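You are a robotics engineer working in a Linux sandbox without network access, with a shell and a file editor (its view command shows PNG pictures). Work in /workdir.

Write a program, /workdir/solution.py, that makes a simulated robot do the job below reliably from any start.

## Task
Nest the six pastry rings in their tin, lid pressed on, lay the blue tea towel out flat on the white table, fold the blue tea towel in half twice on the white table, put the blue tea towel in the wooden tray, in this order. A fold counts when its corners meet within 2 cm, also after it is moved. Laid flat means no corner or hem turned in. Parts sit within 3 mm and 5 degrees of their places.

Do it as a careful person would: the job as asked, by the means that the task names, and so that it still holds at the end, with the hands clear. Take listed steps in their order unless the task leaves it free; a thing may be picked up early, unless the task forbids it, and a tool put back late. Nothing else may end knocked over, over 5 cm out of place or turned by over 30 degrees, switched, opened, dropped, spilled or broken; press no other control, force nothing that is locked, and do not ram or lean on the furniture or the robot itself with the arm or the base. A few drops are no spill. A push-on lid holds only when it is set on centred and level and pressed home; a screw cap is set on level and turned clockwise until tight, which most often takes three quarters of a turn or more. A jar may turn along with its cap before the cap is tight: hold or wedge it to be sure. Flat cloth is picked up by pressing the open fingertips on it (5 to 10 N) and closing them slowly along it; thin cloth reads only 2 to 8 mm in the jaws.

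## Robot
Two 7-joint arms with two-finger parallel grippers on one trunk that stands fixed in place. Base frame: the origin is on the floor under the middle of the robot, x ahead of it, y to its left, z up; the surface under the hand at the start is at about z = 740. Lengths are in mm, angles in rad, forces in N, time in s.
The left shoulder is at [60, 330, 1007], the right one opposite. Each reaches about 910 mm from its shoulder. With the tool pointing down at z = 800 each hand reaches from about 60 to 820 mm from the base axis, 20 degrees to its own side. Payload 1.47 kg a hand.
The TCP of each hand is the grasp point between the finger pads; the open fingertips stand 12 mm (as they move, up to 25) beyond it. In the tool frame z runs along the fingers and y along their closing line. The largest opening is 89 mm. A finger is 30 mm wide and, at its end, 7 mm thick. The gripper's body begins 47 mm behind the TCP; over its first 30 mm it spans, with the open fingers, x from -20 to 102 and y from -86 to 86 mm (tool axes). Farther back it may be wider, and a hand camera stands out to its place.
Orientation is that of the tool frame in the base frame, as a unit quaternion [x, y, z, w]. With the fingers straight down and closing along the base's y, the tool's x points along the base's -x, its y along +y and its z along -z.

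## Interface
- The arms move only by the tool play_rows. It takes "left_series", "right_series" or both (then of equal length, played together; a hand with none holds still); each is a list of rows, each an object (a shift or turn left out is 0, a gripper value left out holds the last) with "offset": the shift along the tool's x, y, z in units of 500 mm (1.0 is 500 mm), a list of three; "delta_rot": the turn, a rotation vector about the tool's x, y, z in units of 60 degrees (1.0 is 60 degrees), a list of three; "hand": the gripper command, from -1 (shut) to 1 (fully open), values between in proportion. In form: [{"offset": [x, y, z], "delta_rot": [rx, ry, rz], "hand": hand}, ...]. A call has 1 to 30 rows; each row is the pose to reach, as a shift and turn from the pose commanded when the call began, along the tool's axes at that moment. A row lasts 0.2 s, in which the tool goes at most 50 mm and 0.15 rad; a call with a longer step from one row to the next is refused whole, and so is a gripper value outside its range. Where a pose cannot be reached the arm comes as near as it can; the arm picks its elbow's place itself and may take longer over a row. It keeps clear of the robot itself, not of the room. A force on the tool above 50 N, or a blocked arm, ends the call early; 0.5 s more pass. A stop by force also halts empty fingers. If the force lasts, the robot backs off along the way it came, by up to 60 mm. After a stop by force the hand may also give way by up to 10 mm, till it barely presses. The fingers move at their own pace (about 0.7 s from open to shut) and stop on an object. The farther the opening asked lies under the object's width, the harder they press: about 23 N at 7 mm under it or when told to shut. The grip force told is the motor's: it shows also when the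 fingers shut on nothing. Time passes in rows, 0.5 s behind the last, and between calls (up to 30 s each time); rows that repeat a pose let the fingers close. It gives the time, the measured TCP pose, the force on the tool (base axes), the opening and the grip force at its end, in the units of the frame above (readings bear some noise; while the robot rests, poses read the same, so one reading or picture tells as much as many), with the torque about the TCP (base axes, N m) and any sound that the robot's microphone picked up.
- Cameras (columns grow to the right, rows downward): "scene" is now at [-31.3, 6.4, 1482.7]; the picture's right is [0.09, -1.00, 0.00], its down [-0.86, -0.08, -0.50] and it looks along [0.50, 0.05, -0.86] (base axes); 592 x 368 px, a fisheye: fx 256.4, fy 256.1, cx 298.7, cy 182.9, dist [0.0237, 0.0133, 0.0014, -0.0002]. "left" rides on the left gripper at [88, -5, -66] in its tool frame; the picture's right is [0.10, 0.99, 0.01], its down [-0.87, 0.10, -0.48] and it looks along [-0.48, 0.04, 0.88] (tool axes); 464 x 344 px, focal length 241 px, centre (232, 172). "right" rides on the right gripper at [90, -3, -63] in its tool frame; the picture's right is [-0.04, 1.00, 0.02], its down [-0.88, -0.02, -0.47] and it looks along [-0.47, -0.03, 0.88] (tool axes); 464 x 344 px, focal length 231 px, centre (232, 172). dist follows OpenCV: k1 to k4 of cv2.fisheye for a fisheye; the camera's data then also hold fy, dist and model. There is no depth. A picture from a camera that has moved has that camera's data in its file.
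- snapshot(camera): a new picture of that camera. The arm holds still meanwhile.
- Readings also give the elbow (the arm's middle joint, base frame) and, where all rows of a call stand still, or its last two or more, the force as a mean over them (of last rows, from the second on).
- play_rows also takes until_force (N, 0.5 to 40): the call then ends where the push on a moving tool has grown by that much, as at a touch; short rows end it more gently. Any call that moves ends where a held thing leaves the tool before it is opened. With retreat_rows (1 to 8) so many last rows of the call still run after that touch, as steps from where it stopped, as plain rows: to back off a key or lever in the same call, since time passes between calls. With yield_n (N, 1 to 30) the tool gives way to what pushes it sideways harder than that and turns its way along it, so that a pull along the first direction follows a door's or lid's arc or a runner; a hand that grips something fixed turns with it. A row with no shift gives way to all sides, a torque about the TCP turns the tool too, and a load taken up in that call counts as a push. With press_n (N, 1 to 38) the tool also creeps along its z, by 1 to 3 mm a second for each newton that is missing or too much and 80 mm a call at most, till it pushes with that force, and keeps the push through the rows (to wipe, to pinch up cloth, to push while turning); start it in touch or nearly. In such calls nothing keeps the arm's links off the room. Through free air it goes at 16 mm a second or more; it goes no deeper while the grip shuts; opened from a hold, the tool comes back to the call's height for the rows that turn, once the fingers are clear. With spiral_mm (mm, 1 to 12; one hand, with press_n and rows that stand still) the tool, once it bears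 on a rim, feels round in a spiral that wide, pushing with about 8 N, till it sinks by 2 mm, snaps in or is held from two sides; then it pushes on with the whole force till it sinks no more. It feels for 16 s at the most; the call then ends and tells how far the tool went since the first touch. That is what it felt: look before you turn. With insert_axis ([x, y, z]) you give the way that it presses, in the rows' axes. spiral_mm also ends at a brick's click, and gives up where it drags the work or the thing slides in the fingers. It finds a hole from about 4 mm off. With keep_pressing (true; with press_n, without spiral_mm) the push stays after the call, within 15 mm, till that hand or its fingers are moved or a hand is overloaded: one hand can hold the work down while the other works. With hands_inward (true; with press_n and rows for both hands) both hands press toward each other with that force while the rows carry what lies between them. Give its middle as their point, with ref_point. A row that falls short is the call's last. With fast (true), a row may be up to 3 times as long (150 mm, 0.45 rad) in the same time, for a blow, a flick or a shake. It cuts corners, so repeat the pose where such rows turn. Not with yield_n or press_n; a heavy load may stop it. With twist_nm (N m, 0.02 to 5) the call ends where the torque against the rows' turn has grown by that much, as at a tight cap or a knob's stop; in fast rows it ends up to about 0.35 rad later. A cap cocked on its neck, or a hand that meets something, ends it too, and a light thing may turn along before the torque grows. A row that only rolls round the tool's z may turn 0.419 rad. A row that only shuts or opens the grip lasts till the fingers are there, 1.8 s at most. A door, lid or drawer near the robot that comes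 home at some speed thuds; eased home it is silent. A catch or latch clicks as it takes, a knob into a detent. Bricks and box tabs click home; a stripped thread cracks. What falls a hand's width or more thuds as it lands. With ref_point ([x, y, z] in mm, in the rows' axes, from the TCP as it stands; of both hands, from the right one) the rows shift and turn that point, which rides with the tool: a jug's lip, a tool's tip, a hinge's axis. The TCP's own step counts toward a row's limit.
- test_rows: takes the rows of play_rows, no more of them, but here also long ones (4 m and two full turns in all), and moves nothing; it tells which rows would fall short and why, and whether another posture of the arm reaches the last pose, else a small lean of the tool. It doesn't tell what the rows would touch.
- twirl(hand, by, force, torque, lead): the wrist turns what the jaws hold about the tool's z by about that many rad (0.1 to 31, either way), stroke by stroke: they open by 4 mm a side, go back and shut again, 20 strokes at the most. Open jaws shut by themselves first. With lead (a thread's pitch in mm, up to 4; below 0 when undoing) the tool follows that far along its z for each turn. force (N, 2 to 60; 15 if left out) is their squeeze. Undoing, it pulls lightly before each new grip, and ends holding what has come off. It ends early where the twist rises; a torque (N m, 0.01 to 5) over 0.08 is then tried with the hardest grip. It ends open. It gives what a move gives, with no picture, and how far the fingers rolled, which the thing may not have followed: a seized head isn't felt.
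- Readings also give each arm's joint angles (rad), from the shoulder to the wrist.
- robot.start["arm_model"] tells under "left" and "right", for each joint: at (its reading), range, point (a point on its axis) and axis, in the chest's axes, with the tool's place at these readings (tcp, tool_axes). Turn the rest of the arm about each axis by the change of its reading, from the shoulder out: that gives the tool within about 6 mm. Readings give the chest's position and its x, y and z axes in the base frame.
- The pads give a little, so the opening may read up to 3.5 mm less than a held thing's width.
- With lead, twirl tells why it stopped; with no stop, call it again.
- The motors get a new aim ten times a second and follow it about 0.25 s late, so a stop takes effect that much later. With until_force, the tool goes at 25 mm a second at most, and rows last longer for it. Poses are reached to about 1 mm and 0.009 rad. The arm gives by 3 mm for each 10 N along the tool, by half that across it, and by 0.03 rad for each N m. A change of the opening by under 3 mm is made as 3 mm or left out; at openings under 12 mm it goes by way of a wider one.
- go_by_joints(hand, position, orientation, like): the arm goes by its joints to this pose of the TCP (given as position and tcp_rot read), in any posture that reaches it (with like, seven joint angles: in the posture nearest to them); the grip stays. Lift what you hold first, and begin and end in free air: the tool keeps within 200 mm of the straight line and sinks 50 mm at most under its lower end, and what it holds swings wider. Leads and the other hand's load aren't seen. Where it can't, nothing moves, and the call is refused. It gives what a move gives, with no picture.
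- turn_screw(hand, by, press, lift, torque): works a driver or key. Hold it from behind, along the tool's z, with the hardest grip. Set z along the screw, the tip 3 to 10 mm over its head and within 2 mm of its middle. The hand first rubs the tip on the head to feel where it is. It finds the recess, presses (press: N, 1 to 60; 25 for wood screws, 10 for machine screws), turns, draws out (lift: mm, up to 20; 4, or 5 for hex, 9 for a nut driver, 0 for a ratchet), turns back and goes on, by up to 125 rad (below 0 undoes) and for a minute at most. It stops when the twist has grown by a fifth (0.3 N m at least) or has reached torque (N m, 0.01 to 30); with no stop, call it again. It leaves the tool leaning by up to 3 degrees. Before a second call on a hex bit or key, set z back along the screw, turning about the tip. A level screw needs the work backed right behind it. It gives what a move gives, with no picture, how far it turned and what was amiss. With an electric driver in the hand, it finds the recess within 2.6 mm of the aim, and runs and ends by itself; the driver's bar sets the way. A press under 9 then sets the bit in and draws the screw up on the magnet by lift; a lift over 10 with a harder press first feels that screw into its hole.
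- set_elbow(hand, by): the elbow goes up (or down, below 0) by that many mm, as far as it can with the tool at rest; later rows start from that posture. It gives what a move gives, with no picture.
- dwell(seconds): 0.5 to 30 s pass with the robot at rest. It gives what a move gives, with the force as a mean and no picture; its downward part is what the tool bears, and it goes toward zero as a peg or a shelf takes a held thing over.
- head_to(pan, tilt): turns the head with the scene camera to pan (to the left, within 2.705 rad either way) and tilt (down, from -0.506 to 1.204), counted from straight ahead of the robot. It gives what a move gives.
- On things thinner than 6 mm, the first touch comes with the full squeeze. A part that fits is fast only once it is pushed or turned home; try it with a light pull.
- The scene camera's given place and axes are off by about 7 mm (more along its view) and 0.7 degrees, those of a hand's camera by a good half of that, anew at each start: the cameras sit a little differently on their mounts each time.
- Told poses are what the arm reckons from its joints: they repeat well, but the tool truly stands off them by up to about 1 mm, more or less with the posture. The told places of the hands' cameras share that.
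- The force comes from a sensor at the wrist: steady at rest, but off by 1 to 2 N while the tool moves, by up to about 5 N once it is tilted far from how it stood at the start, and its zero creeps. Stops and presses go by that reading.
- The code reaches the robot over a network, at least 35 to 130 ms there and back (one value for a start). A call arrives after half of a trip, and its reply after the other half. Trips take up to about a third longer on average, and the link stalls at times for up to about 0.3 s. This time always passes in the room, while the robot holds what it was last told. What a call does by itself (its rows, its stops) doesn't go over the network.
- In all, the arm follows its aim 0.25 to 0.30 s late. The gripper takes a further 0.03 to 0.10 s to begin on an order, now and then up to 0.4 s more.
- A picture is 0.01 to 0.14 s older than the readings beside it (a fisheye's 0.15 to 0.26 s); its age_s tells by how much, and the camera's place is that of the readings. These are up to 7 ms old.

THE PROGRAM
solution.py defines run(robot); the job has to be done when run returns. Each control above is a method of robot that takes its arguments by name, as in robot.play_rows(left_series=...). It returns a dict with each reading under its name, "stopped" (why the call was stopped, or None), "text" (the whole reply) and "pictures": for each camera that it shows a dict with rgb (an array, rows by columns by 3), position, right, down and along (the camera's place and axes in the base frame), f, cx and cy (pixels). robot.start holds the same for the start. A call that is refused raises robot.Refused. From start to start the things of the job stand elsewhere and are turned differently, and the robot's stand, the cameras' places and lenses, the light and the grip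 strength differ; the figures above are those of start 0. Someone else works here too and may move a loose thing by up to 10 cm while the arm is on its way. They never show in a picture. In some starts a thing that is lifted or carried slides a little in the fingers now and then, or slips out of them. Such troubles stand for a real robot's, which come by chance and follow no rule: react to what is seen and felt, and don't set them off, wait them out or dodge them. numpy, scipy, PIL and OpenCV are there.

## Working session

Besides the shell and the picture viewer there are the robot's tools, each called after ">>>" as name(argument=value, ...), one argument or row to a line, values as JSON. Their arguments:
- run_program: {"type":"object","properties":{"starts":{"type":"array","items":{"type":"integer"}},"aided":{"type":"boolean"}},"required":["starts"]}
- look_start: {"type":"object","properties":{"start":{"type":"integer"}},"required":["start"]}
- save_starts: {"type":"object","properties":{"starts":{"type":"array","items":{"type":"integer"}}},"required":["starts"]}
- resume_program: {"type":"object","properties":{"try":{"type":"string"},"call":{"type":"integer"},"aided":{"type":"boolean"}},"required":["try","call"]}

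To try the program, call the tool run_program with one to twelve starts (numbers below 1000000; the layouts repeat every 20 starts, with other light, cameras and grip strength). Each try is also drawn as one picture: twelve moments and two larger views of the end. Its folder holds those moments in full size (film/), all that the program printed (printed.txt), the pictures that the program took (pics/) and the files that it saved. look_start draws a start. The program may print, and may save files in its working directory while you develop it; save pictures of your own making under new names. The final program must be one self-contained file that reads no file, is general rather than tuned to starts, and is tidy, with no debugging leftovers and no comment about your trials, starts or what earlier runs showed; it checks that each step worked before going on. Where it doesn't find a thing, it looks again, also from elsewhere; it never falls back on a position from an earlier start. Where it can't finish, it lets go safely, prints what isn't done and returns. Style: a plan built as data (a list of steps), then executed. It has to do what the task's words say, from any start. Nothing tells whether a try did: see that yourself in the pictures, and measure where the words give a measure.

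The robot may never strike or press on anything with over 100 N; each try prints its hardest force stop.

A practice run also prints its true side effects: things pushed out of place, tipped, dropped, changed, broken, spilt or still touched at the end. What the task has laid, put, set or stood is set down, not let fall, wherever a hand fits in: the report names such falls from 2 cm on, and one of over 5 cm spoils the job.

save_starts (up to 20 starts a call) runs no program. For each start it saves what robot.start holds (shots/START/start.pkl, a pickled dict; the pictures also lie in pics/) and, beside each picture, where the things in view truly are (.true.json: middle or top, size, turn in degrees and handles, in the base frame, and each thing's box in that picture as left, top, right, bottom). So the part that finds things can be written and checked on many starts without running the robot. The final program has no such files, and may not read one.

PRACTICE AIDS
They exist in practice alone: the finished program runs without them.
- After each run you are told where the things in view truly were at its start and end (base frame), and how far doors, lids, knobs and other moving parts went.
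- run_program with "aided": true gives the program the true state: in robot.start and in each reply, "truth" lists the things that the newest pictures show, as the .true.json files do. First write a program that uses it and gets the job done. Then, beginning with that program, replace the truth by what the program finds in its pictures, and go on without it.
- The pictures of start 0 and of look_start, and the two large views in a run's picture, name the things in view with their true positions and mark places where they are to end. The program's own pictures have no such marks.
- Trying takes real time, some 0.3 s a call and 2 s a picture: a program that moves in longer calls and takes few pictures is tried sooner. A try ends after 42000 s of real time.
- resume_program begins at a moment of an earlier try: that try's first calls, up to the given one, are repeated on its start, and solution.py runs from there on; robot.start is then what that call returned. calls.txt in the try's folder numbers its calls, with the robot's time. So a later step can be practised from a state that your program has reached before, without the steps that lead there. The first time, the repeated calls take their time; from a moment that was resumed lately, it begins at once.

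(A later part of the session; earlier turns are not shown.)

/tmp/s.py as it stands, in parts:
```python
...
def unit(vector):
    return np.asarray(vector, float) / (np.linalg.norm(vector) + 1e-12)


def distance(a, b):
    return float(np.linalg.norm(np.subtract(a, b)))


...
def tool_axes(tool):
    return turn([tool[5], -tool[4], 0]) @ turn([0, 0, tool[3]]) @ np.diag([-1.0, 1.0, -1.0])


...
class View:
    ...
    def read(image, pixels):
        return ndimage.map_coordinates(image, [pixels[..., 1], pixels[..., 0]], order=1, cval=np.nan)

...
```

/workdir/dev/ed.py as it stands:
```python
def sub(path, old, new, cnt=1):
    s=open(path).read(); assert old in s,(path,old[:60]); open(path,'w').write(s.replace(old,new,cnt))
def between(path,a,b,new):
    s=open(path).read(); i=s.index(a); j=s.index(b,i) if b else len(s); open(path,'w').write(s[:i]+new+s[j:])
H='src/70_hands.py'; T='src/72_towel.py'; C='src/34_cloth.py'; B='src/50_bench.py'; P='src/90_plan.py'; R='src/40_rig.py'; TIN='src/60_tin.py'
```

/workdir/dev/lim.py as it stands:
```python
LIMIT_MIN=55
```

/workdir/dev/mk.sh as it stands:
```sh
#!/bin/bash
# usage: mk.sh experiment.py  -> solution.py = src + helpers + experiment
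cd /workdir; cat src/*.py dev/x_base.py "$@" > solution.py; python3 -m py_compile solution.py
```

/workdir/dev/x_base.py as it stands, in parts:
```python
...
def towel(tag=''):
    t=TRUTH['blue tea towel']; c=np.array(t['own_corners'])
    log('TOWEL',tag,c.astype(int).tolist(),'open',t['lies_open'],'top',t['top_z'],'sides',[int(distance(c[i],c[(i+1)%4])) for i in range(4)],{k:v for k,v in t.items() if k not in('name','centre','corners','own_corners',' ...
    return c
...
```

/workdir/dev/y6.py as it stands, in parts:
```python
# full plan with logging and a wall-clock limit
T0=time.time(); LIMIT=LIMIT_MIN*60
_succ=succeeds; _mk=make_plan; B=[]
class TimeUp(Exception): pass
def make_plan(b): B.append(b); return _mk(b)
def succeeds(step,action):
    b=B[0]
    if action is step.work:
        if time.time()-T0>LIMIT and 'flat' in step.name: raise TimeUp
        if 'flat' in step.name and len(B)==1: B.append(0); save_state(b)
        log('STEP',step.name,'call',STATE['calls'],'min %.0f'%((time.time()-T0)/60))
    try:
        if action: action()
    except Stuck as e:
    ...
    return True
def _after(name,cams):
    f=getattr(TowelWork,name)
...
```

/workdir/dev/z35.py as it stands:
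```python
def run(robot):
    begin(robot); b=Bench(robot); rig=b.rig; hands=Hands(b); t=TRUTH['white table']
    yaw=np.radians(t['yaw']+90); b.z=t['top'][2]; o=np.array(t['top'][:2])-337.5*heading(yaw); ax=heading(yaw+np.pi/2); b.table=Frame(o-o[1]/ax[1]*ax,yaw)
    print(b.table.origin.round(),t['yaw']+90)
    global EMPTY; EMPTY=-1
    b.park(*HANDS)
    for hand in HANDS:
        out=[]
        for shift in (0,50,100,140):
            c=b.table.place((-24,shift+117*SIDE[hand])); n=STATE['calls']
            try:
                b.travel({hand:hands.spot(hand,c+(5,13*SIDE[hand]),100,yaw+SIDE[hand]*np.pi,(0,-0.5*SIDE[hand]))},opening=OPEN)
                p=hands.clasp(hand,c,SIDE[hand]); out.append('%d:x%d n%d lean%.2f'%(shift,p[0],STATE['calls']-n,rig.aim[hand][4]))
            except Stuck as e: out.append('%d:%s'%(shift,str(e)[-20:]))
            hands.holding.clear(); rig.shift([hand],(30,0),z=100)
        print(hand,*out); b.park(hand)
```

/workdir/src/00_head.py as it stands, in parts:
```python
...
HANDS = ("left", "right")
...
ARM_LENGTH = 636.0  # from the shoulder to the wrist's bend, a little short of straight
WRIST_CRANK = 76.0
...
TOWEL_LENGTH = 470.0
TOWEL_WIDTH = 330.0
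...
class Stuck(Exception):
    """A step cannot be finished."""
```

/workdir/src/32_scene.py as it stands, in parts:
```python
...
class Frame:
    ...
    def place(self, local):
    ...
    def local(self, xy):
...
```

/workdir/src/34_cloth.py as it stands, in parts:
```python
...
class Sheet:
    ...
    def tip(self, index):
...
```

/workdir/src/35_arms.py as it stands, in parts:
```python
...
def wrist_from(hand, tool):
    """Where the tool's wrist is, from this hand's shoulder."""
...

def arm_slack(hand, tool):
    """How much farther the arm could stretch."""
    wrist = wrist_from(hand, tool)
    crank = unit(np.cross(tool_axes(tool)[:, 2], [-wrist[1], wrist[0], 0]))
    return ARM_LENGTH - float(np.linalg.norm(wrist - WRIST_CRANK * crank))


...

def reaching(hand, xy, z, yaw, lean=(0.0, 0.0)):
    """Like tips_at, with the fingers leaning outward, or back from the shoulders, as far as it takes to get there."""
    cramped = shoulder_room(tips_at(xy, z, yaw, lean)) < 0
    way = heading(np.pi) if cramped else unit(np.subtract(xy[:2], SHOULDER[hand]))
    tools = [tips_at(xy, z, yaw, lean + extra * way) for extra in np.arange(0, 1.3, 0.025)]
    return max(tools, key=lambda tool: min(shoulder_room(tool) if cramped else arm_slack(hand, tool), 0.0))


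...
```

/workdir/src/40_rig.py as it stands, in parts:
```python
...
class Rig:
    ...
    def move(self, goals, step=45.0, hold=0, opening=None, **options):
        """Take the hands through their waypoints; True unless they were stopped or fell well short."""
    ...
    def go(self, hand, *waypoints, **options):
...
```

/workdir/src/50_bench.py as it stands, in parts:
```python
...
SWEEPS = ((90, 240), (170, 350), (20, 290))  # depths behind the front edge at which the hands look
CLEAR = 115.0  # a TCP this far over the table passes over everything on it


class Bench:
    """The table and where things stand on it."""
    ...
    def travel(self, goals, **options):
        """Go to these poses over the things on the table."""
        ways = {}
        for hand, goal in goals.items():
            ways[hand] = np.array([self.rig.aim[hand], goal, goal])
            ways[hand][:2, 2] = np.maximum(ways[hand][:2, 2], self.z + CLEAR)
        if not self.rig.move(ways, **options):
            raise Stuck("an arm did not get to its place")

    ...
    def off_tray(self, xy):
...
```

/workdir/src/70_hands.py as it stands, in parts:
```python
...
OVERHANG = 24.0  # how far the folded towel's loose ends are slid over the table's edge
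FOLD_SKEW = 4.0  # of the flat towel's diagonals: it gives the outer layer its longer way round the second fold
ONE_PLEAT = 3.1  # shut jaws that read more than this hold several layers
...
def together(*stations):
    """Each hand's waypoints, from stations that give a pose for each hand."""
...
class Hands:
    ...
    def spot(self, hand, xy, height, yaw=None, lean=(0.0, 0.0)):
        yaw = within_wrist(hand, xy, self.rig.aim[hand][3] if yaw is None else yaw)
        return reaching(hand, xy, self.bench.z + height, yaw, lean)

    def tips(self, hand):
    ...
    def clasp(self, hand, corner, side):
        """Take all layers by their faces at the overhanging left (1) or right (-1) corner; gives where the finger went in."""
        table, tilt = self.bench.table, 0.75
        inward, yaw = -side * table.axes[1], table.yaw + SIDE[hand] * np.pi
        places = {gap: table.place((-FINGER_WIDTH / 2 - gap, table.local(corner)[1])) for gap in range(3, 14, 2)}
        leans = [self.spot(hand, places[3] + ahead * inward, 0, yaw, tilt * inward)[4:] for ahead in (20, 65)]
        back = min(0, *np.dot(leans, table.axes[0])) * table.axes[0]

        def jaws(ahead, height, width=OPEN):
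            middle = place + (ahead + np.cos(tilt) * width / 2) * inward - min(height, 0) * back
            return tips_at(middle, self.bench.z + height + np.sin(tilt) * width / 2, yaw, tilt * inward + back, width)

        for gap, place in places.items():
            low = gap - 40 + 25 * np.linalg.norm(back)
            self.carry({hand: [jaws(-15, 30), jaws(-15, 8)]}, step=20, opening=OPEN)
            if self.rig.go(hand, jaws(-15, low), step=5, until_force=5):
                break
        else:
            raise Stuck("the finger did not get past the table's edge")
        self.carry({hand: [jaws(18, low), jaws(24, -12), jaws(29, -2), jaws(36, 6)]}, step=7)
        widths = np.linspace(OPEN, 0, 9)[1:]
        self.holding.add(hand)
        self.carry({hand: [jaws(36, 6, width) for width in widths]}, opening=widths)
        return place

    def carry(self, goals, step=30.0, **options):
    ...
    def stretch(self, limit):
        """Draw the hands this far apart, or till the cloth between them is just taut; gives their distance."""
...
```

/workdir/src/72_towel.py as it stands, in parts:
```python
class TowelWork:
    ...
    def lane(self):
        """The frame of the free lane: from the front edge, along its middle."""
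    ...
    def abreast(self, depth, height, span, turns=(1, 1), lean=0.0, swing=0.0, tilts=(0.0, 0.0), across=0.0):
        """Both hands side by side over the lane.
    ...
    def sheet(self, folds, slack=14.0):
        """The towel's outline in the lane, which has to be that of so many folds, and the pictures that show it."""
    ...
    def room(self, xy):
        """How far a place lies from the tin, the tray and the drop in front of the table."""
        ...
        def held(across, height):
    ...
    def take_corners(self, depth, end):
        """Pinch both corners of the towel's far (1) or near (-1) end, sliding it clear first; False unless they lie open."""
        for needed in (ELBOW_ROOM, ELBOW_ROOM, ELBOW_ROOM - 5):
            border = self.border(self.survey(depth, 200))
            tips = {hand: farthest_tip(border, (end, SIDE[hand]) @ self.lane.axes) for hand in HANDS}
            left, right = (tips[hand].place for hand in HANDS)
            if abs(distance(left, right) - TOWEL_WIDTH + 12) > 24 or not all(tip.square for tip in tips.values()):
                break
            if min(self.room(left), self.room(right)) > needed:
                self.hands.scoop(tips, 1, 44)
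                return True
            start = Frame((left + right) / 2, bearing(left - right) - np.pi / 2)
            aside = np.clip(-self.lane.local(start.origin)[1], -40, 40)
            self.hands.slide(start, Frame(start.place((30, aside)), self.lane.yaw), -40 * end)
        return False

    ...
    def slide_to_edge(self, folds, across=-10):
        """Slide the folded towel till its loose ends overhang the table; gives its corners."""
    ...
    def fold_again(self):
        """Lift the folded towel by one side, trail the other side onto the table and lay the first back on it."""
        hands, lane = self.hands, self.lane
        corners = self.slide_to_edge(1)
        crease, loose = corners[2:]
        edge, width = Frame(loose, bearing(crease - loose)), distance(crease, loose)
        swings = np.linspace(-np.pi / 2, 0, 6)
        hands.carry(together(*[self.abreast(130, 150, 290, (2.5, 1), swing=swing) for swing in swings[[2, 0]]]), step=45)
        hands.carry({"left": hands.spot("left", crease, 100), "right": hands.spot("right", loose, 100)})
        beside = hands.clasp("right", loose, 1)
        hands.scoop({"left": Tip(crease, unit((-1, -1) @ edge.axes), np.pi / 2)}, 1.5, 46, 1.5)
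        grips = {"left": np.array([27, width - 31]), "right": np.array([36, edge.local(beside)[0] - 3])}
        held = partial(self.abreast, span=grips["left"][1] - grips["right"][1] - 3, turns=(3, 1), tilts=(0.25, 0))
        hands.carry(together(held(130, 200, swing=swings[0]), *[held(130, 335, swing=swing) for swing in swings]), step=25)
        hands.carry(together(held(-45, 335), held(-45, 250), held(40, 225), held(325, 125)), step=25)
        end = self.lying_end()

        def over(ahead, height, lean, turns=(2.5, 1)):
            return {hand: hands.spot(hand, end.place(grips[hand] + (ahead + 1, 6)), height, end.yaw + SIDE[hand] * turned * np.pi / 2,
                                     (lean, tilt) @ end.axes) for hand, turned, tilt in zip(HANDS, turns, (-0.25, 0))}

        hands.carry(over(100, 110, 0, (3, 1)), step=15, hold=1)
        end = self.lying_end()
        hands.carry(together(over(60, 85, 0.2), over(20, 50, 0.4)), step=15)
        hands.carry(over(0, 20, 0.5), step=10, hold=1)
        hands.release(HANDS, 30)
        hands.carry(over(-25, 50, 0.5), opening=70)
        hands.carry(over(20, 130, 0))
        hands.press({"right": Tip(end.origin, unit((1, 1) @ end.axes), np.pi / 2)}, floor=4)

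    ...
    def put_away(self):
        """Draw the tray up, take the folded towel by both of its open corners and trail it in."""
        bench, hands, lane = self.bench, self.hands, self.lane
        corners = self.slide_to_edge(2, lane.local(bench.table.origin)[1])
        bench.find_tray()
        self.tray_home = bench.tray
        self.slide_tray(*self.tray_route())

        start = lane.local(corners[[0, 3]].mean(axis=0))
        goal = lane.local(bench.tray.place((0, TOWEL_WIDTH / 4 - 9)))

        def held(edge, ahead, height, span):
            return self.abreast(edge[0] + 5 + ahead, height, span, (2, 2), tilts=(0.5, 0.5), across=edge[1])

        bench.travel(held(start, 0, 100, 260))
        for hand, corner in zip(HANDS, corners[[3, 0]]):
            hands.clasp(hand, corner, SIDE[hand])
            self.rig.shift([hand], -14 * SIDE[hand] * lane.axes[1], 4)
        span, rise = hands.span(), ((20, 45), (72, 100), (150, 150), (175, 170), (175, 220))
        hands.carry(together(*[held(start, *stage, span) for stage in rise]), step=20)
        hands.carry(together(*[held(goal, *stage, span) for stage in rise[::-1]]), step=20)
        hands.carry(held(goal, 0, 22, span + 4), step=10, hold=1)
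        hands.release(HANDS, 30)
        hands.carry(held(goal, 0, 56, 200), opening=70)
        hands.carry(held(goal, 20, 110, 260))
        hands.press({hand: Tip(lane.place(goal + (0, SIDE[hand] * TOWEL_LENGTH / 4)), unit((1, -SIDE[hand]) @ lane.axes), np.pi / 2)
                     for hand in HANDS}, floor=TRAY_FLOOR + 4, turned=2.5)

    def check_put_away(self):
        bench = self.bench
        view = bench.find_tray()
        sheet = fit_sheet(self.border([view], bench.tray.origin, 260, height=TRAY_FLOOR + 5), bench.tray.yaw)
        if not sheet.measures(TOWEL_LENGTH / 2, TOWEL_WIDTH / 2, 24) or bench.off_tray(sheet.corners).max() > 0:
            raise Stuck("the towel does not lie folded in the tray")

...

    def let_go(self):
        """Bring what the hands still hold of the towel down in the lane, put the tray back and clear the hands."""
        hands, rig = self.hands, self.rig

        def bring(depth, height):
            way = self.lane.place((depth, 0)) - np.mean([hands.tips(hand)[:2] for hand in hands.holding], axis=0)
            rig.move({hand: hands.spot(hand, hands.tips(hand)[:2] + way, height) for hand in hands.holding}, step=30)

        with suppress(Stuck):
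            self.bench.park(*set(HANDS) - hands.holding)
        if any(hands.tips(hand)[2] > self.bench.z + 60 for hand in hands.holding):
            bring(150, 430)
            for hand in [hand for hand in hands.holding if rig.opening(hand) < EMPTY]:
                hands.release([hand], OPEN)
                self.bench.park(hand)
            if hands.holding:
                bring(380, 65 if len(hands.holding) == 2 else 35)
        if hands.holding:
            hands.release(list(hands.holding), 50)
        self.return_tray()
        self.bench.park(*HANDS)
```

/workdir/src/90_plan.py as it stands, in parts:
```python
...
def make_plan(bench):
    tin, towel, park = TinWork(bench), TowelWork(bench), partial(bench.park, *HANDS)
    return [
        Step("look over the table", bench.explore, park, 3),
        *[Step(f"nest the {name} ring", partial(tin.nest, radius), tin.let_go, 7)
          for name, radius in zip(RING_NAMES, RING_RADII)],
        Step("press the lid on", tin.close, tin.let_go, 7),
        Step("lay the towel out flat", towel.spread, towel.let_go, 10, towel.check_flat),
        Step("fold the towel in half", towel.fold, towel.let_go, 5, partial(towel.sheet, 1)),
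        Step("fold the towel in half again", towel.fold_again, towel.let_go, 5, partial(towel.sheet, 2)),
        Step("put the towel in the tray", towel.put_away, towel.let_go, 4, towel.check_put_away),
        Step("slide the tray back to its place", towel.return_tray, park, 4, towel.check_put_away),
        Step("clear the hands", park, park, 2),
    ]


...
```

View /tmp/a.png

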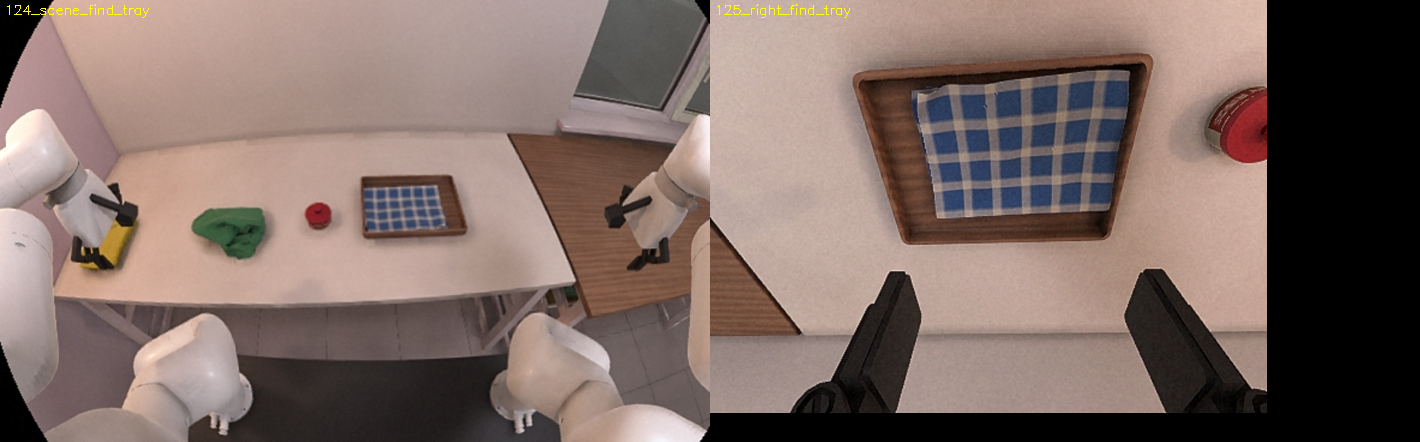

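```bash
cd /workdir && python3 - <<'E'
exec(open('dev/ed.py').read())
A='src/35_arms.py'
sub(A,'''def arm_slack(hand, tool):
    """How much farther the arm could stretch."""
    wrist = wrist_from(hand, tool)
    crank = unit(np.cross(tool_axes(tool)[:, 2], [-wrist[1], wrist[0], 0]))
    return ARM_LENGTH - float(np.linalg.norm(wrist - WRIST_CRANK * crank))
''','''def arm_slack(hand, tool, bend=1):
    """How much farther the arm could stretch, with its wrist bent down (1) or turned over (-1)."""
    wrist = wrist_from(hand, tool)
    crank = unit(np.cross(tool_axes(tool)[:, 2], [-wrist[1], wrist[0], 0]))
    return ARM_LENGTH - float(np.linalg.norm(wrist - bend * WRIST_CRANK * crank))
''')
sub(A,"def reaching(hand, xy, z, yaw, lean=(0.0, 0.0)):","def reaching(hand, xy, z, yaw, lean=(0.0, 0.0), bend=1):")
sub(A,"else arm_slack(hand, tool), 0.0))","else arm_slack(hand, tool, bend), 0.0))")
sub(H,"        return reaching(hand, xy, self.bench.z + height, yaw, lean)\n","""        bend = 1 if self.rig.now[f"{hand}_joint angles"][5] > -0.15 else -1
        return reaching(hand, xy, self.bench.z + height, yaw, lean, bend)
""")
sub(H,"""        leans = [self.spot(hand, places[3] + ahead * inward, 0, yaw, tilt * inward)[4:] for ahead in (20, 65)]
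""","""        leans = [self.spot(hand, places[3] + ahead * inward, 38, yaw, tilt * inward)[4:] for ahead in (20, 65)]
""")
sub(H,"table, tilt = self.bench.table, 0.75","table, tilt = self.bench.table, CLASP_TILT")
sub(H,"FOLD_SKEW =","CLASP_TILT = 0.75\nEDGE_ROOM = 211.0  # a hand fits between the trunk and a table's edge that is this far ahead\nFOLD_SKEW =")
sub(T,"""            if abs(distance(left, right) - TOWEL_WIDTH + 12) > 24 or not all(tip.square for tip in tips.values()):
                break
            if min(self.room(left), self.room(right)) > needed:
""","""            room = min(self.room(left), self.room(right))
            if abs(distance(left, right) - TOWEL_WIDTH + 12) > 24 or room < -4 or not all(tip.square for tip in tips.values()):
                break
            if room > needed:
""")
sub(T,"""                                     (lean, tilt) @ end.axes) for hand, turned, tilt in zip(HANDS, turns, (-0.25, 0))}
""","""                                     slant @ end.axes) for hand, turned, slant in zip(HANDS, turns, ((lean / 4, -0.25), (lean, 0)))}
""")
sub(T,"""        hands.carry(together(over(60, 85, 0.2), over(20, 50, 0.4)), step=15)
        hands.carry(over(0, 20, 0.5), step=10, hold=1)
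""","""        hands.carry(together(over(60, 85, 0.3), over(20, 50, 0.5)), step=15)
        self.rig.move(over(0, 20, 0.5), step=5, hold=1, until_force=10)
""")
sub(T,"""        corners = self.slide_to_edge(2, lane.local(bench.table.origin)[1])
""","""        aside = max(range(0, 131, 10), key=lambda by: min(bench.table.place((0, by - TOWEL_LENGTH / 4))[0], EDGE_ROOM))
        corners = self.slide_to_edge(2, lane.local(bench.table.origin)[1] + aside)
""")
sub(T,"""        def held(edge, ahead, height, span):
            return self.abreast(edge[0] + 5 + ahead, height, span, (2, 2), tilts=(0.5, 0.5), across=edge[1])

        bench.travel(held(start, 0, 100, 260))
""","""        def held(edge, ahead, height, span, tilt=0.5):
            return self.abreast(edge[0] + 5 + ahead, height, span, (2, 2), tilts=(tilt, tilt), across=edge[1])

        for height in (200, 100):
            hands.carry(held(start, 0.3 * height, height, 220, CLASP_TILT), step=45)
""")
sub(T,"bench.off_tray(sheet.corners).max() > 0:","bench.off_tray(sheet.corners).max() > 10:")
sub(T,"""    def let_go(self):
        \"\"\"Bring what""","""    def check_tray_home(self):
        if self.tray_home:
            raise Stuck("the tray is not back in its place")
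        self.check_put_away()

    def let_go(self):
        \"\"\"Bring what""")
sub(P,"towel.return_tray, park, 4, towel.check_put_away","towel.return_tray, park, 4, towel.check_tray_home")
between(P,"def run(robot):",None,'''def run(robot):
    """Work through the plan; after a failure, go on behind the last step whose result holds."""
    plan, done = make_plan(Bench(robot)), 0
    while done < len(plan):
        step = plan[done]
        done += 1
        if succeeds(step, step.work) and succeeds(step, step.check):
            continue
        succeeds(step, step.let_go)
        step.tries -= 1
        if not step.check:
            done -= 1
        while done and not succeeds(plan[done - 1], plan[done - 1].check):
            done -= 1
        if step.tries <= 0 and step in plan[done:]:
            print("Not done:", "; ".join(step.name for step in plan[done:-1]))
            return
    print("Done.")
''')
E
grep -n "def check_put_away" -A22 src/72_towel.py
```

```text
426:    def check_put_away(self):
427-        bench = self.bench
428-        view = bench.find_tray()
429-        sheet = fit_sheet(self.border([view], bench.tray.origin, 260, height=TRAY_FLOOR + 5), bench.tray.yaw)
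430-        if not sheet.measures(TOWEL_LENGTH / 2, TOWEL_WIDTH / 2, 24) or bench.off_tray(sheet.corners).max() > 10:
431-            raise Stuck("the towel does not lie folded in the tray")
432-
433-    def return_tray(self):
434-        if self.tray_home:
435-            self.bench.find_tray()
436-            route = [self.tray_home, *self.tray_route()]
437-            reached = np.argmin([distance(frame.origin, self.bench.tray.origin) for frame in route[1:]])
438-            self.slide_tray(*route[reached::-1])
439-            self.tray_home = None
440-
441-    def check_tray_home(self):
442-        if self.tray_home:
443-            raise Stuck("the tray is not back in its place")
444-        self.check_put_away()
445-
446-    def let_go(self):
447-        """Bring what the hands still hold of the towel down in the lane, put the tray back and clear the hands."""
448-        hands, rig = self.hands, self.rig
```

```bash
cd /workdir && grep -n "^STUCK\|^STEP" runs/102_start121/log.txt | tail -14 | cut -c1-140; python3 dev/rl.py 102_121 890 960 | tail -16 | cut -c1-200
```

```text
218:STEP lay the towel out flat call 138 min 5
444:STUCK the towel does not lie flat
453:STEP lay the towel out flat call 250 min 23
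548:STEP fold the towel in half call 301 min 28
569:STEP fold the towel in half again call 315 min 30
760:STEP put the towel in the tray call 394 min 42
1064:STUCK the finger did not get past the table's edge
1102:STEP put the towel in the tray call 533 min 55
1376:STUCK the finger did not get past the table's edge
1412:STUCK an arm did not get to its place
1424:STEP put the towel in the tray call 649 min 66
1716:STUCK the finger did not get past the table's edge
1754:STEP put the towel in the tray call 785 min 78
2070:STUCK the finger did not get past the table's edge
#903 go_b 0 r[251,-480,1080] f[0,1,1] o88.8  
#904 play 1 l[201,82,779] f[-1,0,0] o50.3  
#905 play 17 l[248,480,1081] f[0,0,0] o88.8 r[250,-480,1080] f[0,0,1] o88.8  
#906 go_b 0 l[248,480,1081] f[-1,0,0] o88.8  
#908 play 16 r[431,-38,1001] f[-1,0,1] o88.8  
< find_tray (.) -> . (746.74, Frame([212.0, 0.0] -4.5), Frame([504.0, -50.3] 84.7), (Part([485.5, 218.4] r34 1
#910 play 17 r[392,-69,811] f[0,1,1] o45.5  
#911 play 5 r[392,-70,787] f[0,0,1] o45.5  
#912 play 1 r[393,-69,787] f[0,0,1] o8.1  
#913 play 30 r[469,-188,787] f[-1,-1,2] o8.1  
#914 play 10 r[393,-72,787] f[0,-1,1] o8.1  
#915 play 1 r[393,-72,787] f[0,1,1] o29.6  
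#916 play 2 r[392,-72,847] f[0,1,1] o29.6  
#917 play 17 r[434,-45,1001] f[0,1,0] o88.8  
< slide_tray (., Frame([549.3, -174.9] 85.5), Frame([546.8, -206.4] 70.5), Frame([544.4, -238.0] 55.5), Frame(
#919 play 15 l[250,480,1080] f[-1,0,0] o88.8 r[249,-481,1080] f[0,1,1] o88.8  
```

```bash
cd /workdir && sed -n 1376,1424p runs/102_start121/log.txt | grep -v "^right_\|^left_" | cut -c1-210 | tail -28
```

```text
right joints allow a turn about the tool's z of: [3.142, 0.0]  ('r', [177.0, -93.5, 787.1], [0.1, 0.5, 0.0], 88.8)
  #640 play 1  t=977 real 7.8    ('l', [202.8, 84.1, 779.1], [-0.5, -0.3, 0.0], 50.0)
  #641 play 18  t=979 real 10.3  REACH lbow: [53.0, -387.0, 1298.9]
right hand out of reach, approached as far as the arm can: row 1 (row 1: the arm would meet the robot's body; short by 37.0 mm and 0.0 rad)
left joints allow a turn about the tool's z of: [4.363, -3.31  ('l', [203.0, 84.2, 820.0], [-0.5, -0.4, 0.2], 88.8) ('r', [177.0, -93.6, 787.1], [0.0, 0.8, 0.1], 88.8)
  #642 set_ 0 {'hand': 'left', 'by': 200} t=980 real 4.7  REACH t_elbow: [2.1, 377.9, 1295.0]
left hand out of reach, approached as far as the arm can: row 1
  #643 set_ 0 {'hand': 'right', 'by': 200} t=980 real 0.6  REACH lbow: [53.0, -387.0, 1298.9]
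right hand out of reach, approached as far as the arm can: row 1
chest position: [0.1, -0.1, 1007.0]
chest axes: [[1.0, 0.0, 0.0], [0.0, 1.0, 0.0], [0.0, 0.0, 1.0]]
head pan, tilt: [-0.002, 0.902]  ('r', [177.0, -93.6, 787.1], [-0.1, 0.7, 0.1], 88.8)
  #644 play 18  t=981 real 1.1  REACH lbow: [53.0, -387.0, 1298.9]
right hand out of reach, approached as far as the arm can: row 1 (row 1: the arm would meet the robot's body; short by 37.0 mm and 0.0 rad)
left joints allow a turn about the tool's z of: [4.363, -3.31  ('l', [203.9, 84.4, 820.9], [-0.4, -0.1, 0.1], 88.8) ('r', [177.0, -93.4, 787.1], [0.3, 0.7, 0.1], 88.8)
STUCK an arm did not get to its place
  #645 play 15  t=985 real 14.4    ('l', [380.4, 103.1, 918.4], [-0.8, -0.2, 0.0], 88.8) ('r', [360.4, -162.2, 919.8], [0.0, 0.3, 0.4], 88.8)
  #646 set_ 0 {'hand': 'right', 'by': 200} t=986 real 4.8  REACH bow: [-16.1, -380.2, 1290.1]
right hand out of reach, approached as far as the arm can: row 1
chest position: [0.1, -0.1, 1007.0]
chest axes: [[1.0, 0.0, 0.0], [0.0, 1.0, 0.0], [0.0, 0.0, 1.0]]
head pan, tilt: [-0.002, 0.902]  ('r', [360.2, -162.2, 919.4], [0.3, 0.9, 0.3], 88.8)
  #647 go_b 0 {'hand': 'right', 'position': [360.2, -162.2, 919.4]} t=990 real 19.5    ('r', [360.6, -161.8, 919.7], [0.3, 0.4, 0.2], 88.8)
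  #648 snap 108 left
  #649 snap 109 right
< fit_sheet (array(354, 2), -0.08) -> Sheet([[204, -111], [322, -126], [354, 108], [222, 120]] blunt[10, 5, 6, 1] sides[118, 237, 132, 232] flaw10.3) TOWEL [[165, -105, 735], [192, -109, 717], [174, -106, 716],
< sheet (., 2) -> (Sheet([[160, -105], [322, -126], [354, 108], [191, 122]] blunt[10, 5, 6, 1] sides[162, 237, 162, 230] flaw10.3), (., .)) TOWEL [[165, -105, 735], [192, -109, 717], [174, -106, 716], [167, -10
STEP put the towel in the tray call 649 min 66
```

```bash
cd /workdir && python3 - <<'E'
exec(open('dev/ed.py').read())
sub(T,"        self.tray_home = bench.tray\n","        self.tray_home = self.tray_home or bench.tray\n")
sub(B,"""            ways[hand][:2, 2] = np.maximum(ways[hand][:2, 2], self.z + CLEAR)
""","""            ways[hand][:2, [0, 2]] = np.maximum(ways[hand][:2, [0, 2]], (TRUNK_ROOM, self.z + CLEAR))
""")
sub(B,"CLEAR = 115.0  # a TCP this far over the table passes over everything on it\n","CLEAR = 115.0  # a TCP this far over the table passes over everything on it\nTRUNK_ROOM = 205.0  # a TCP this far ahead passes the trunk\n")
sub(H,"""            if self.rig.go(hand, jaws(-15, low), step=5, until_force=5):
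                break
        else:
            raise Stuck("the finger did not get past the table's edge")
""","""            past = self.rig.go(hand, jaws(-15, low), step=5, until_force=5)
            if past or not self.rig.now["stopped"]:
                break
        if not past:
            raise Stuck("the finger did not get past the table's edge")
""")
E
sed -i 's/LIMIT_MIN=.*/LIMIT_MIN=60/' dev/lim.py; bash dev/mk.sh dev/y_base.py dev/lim.py dev/y6.py
```

```text
(no output)
```

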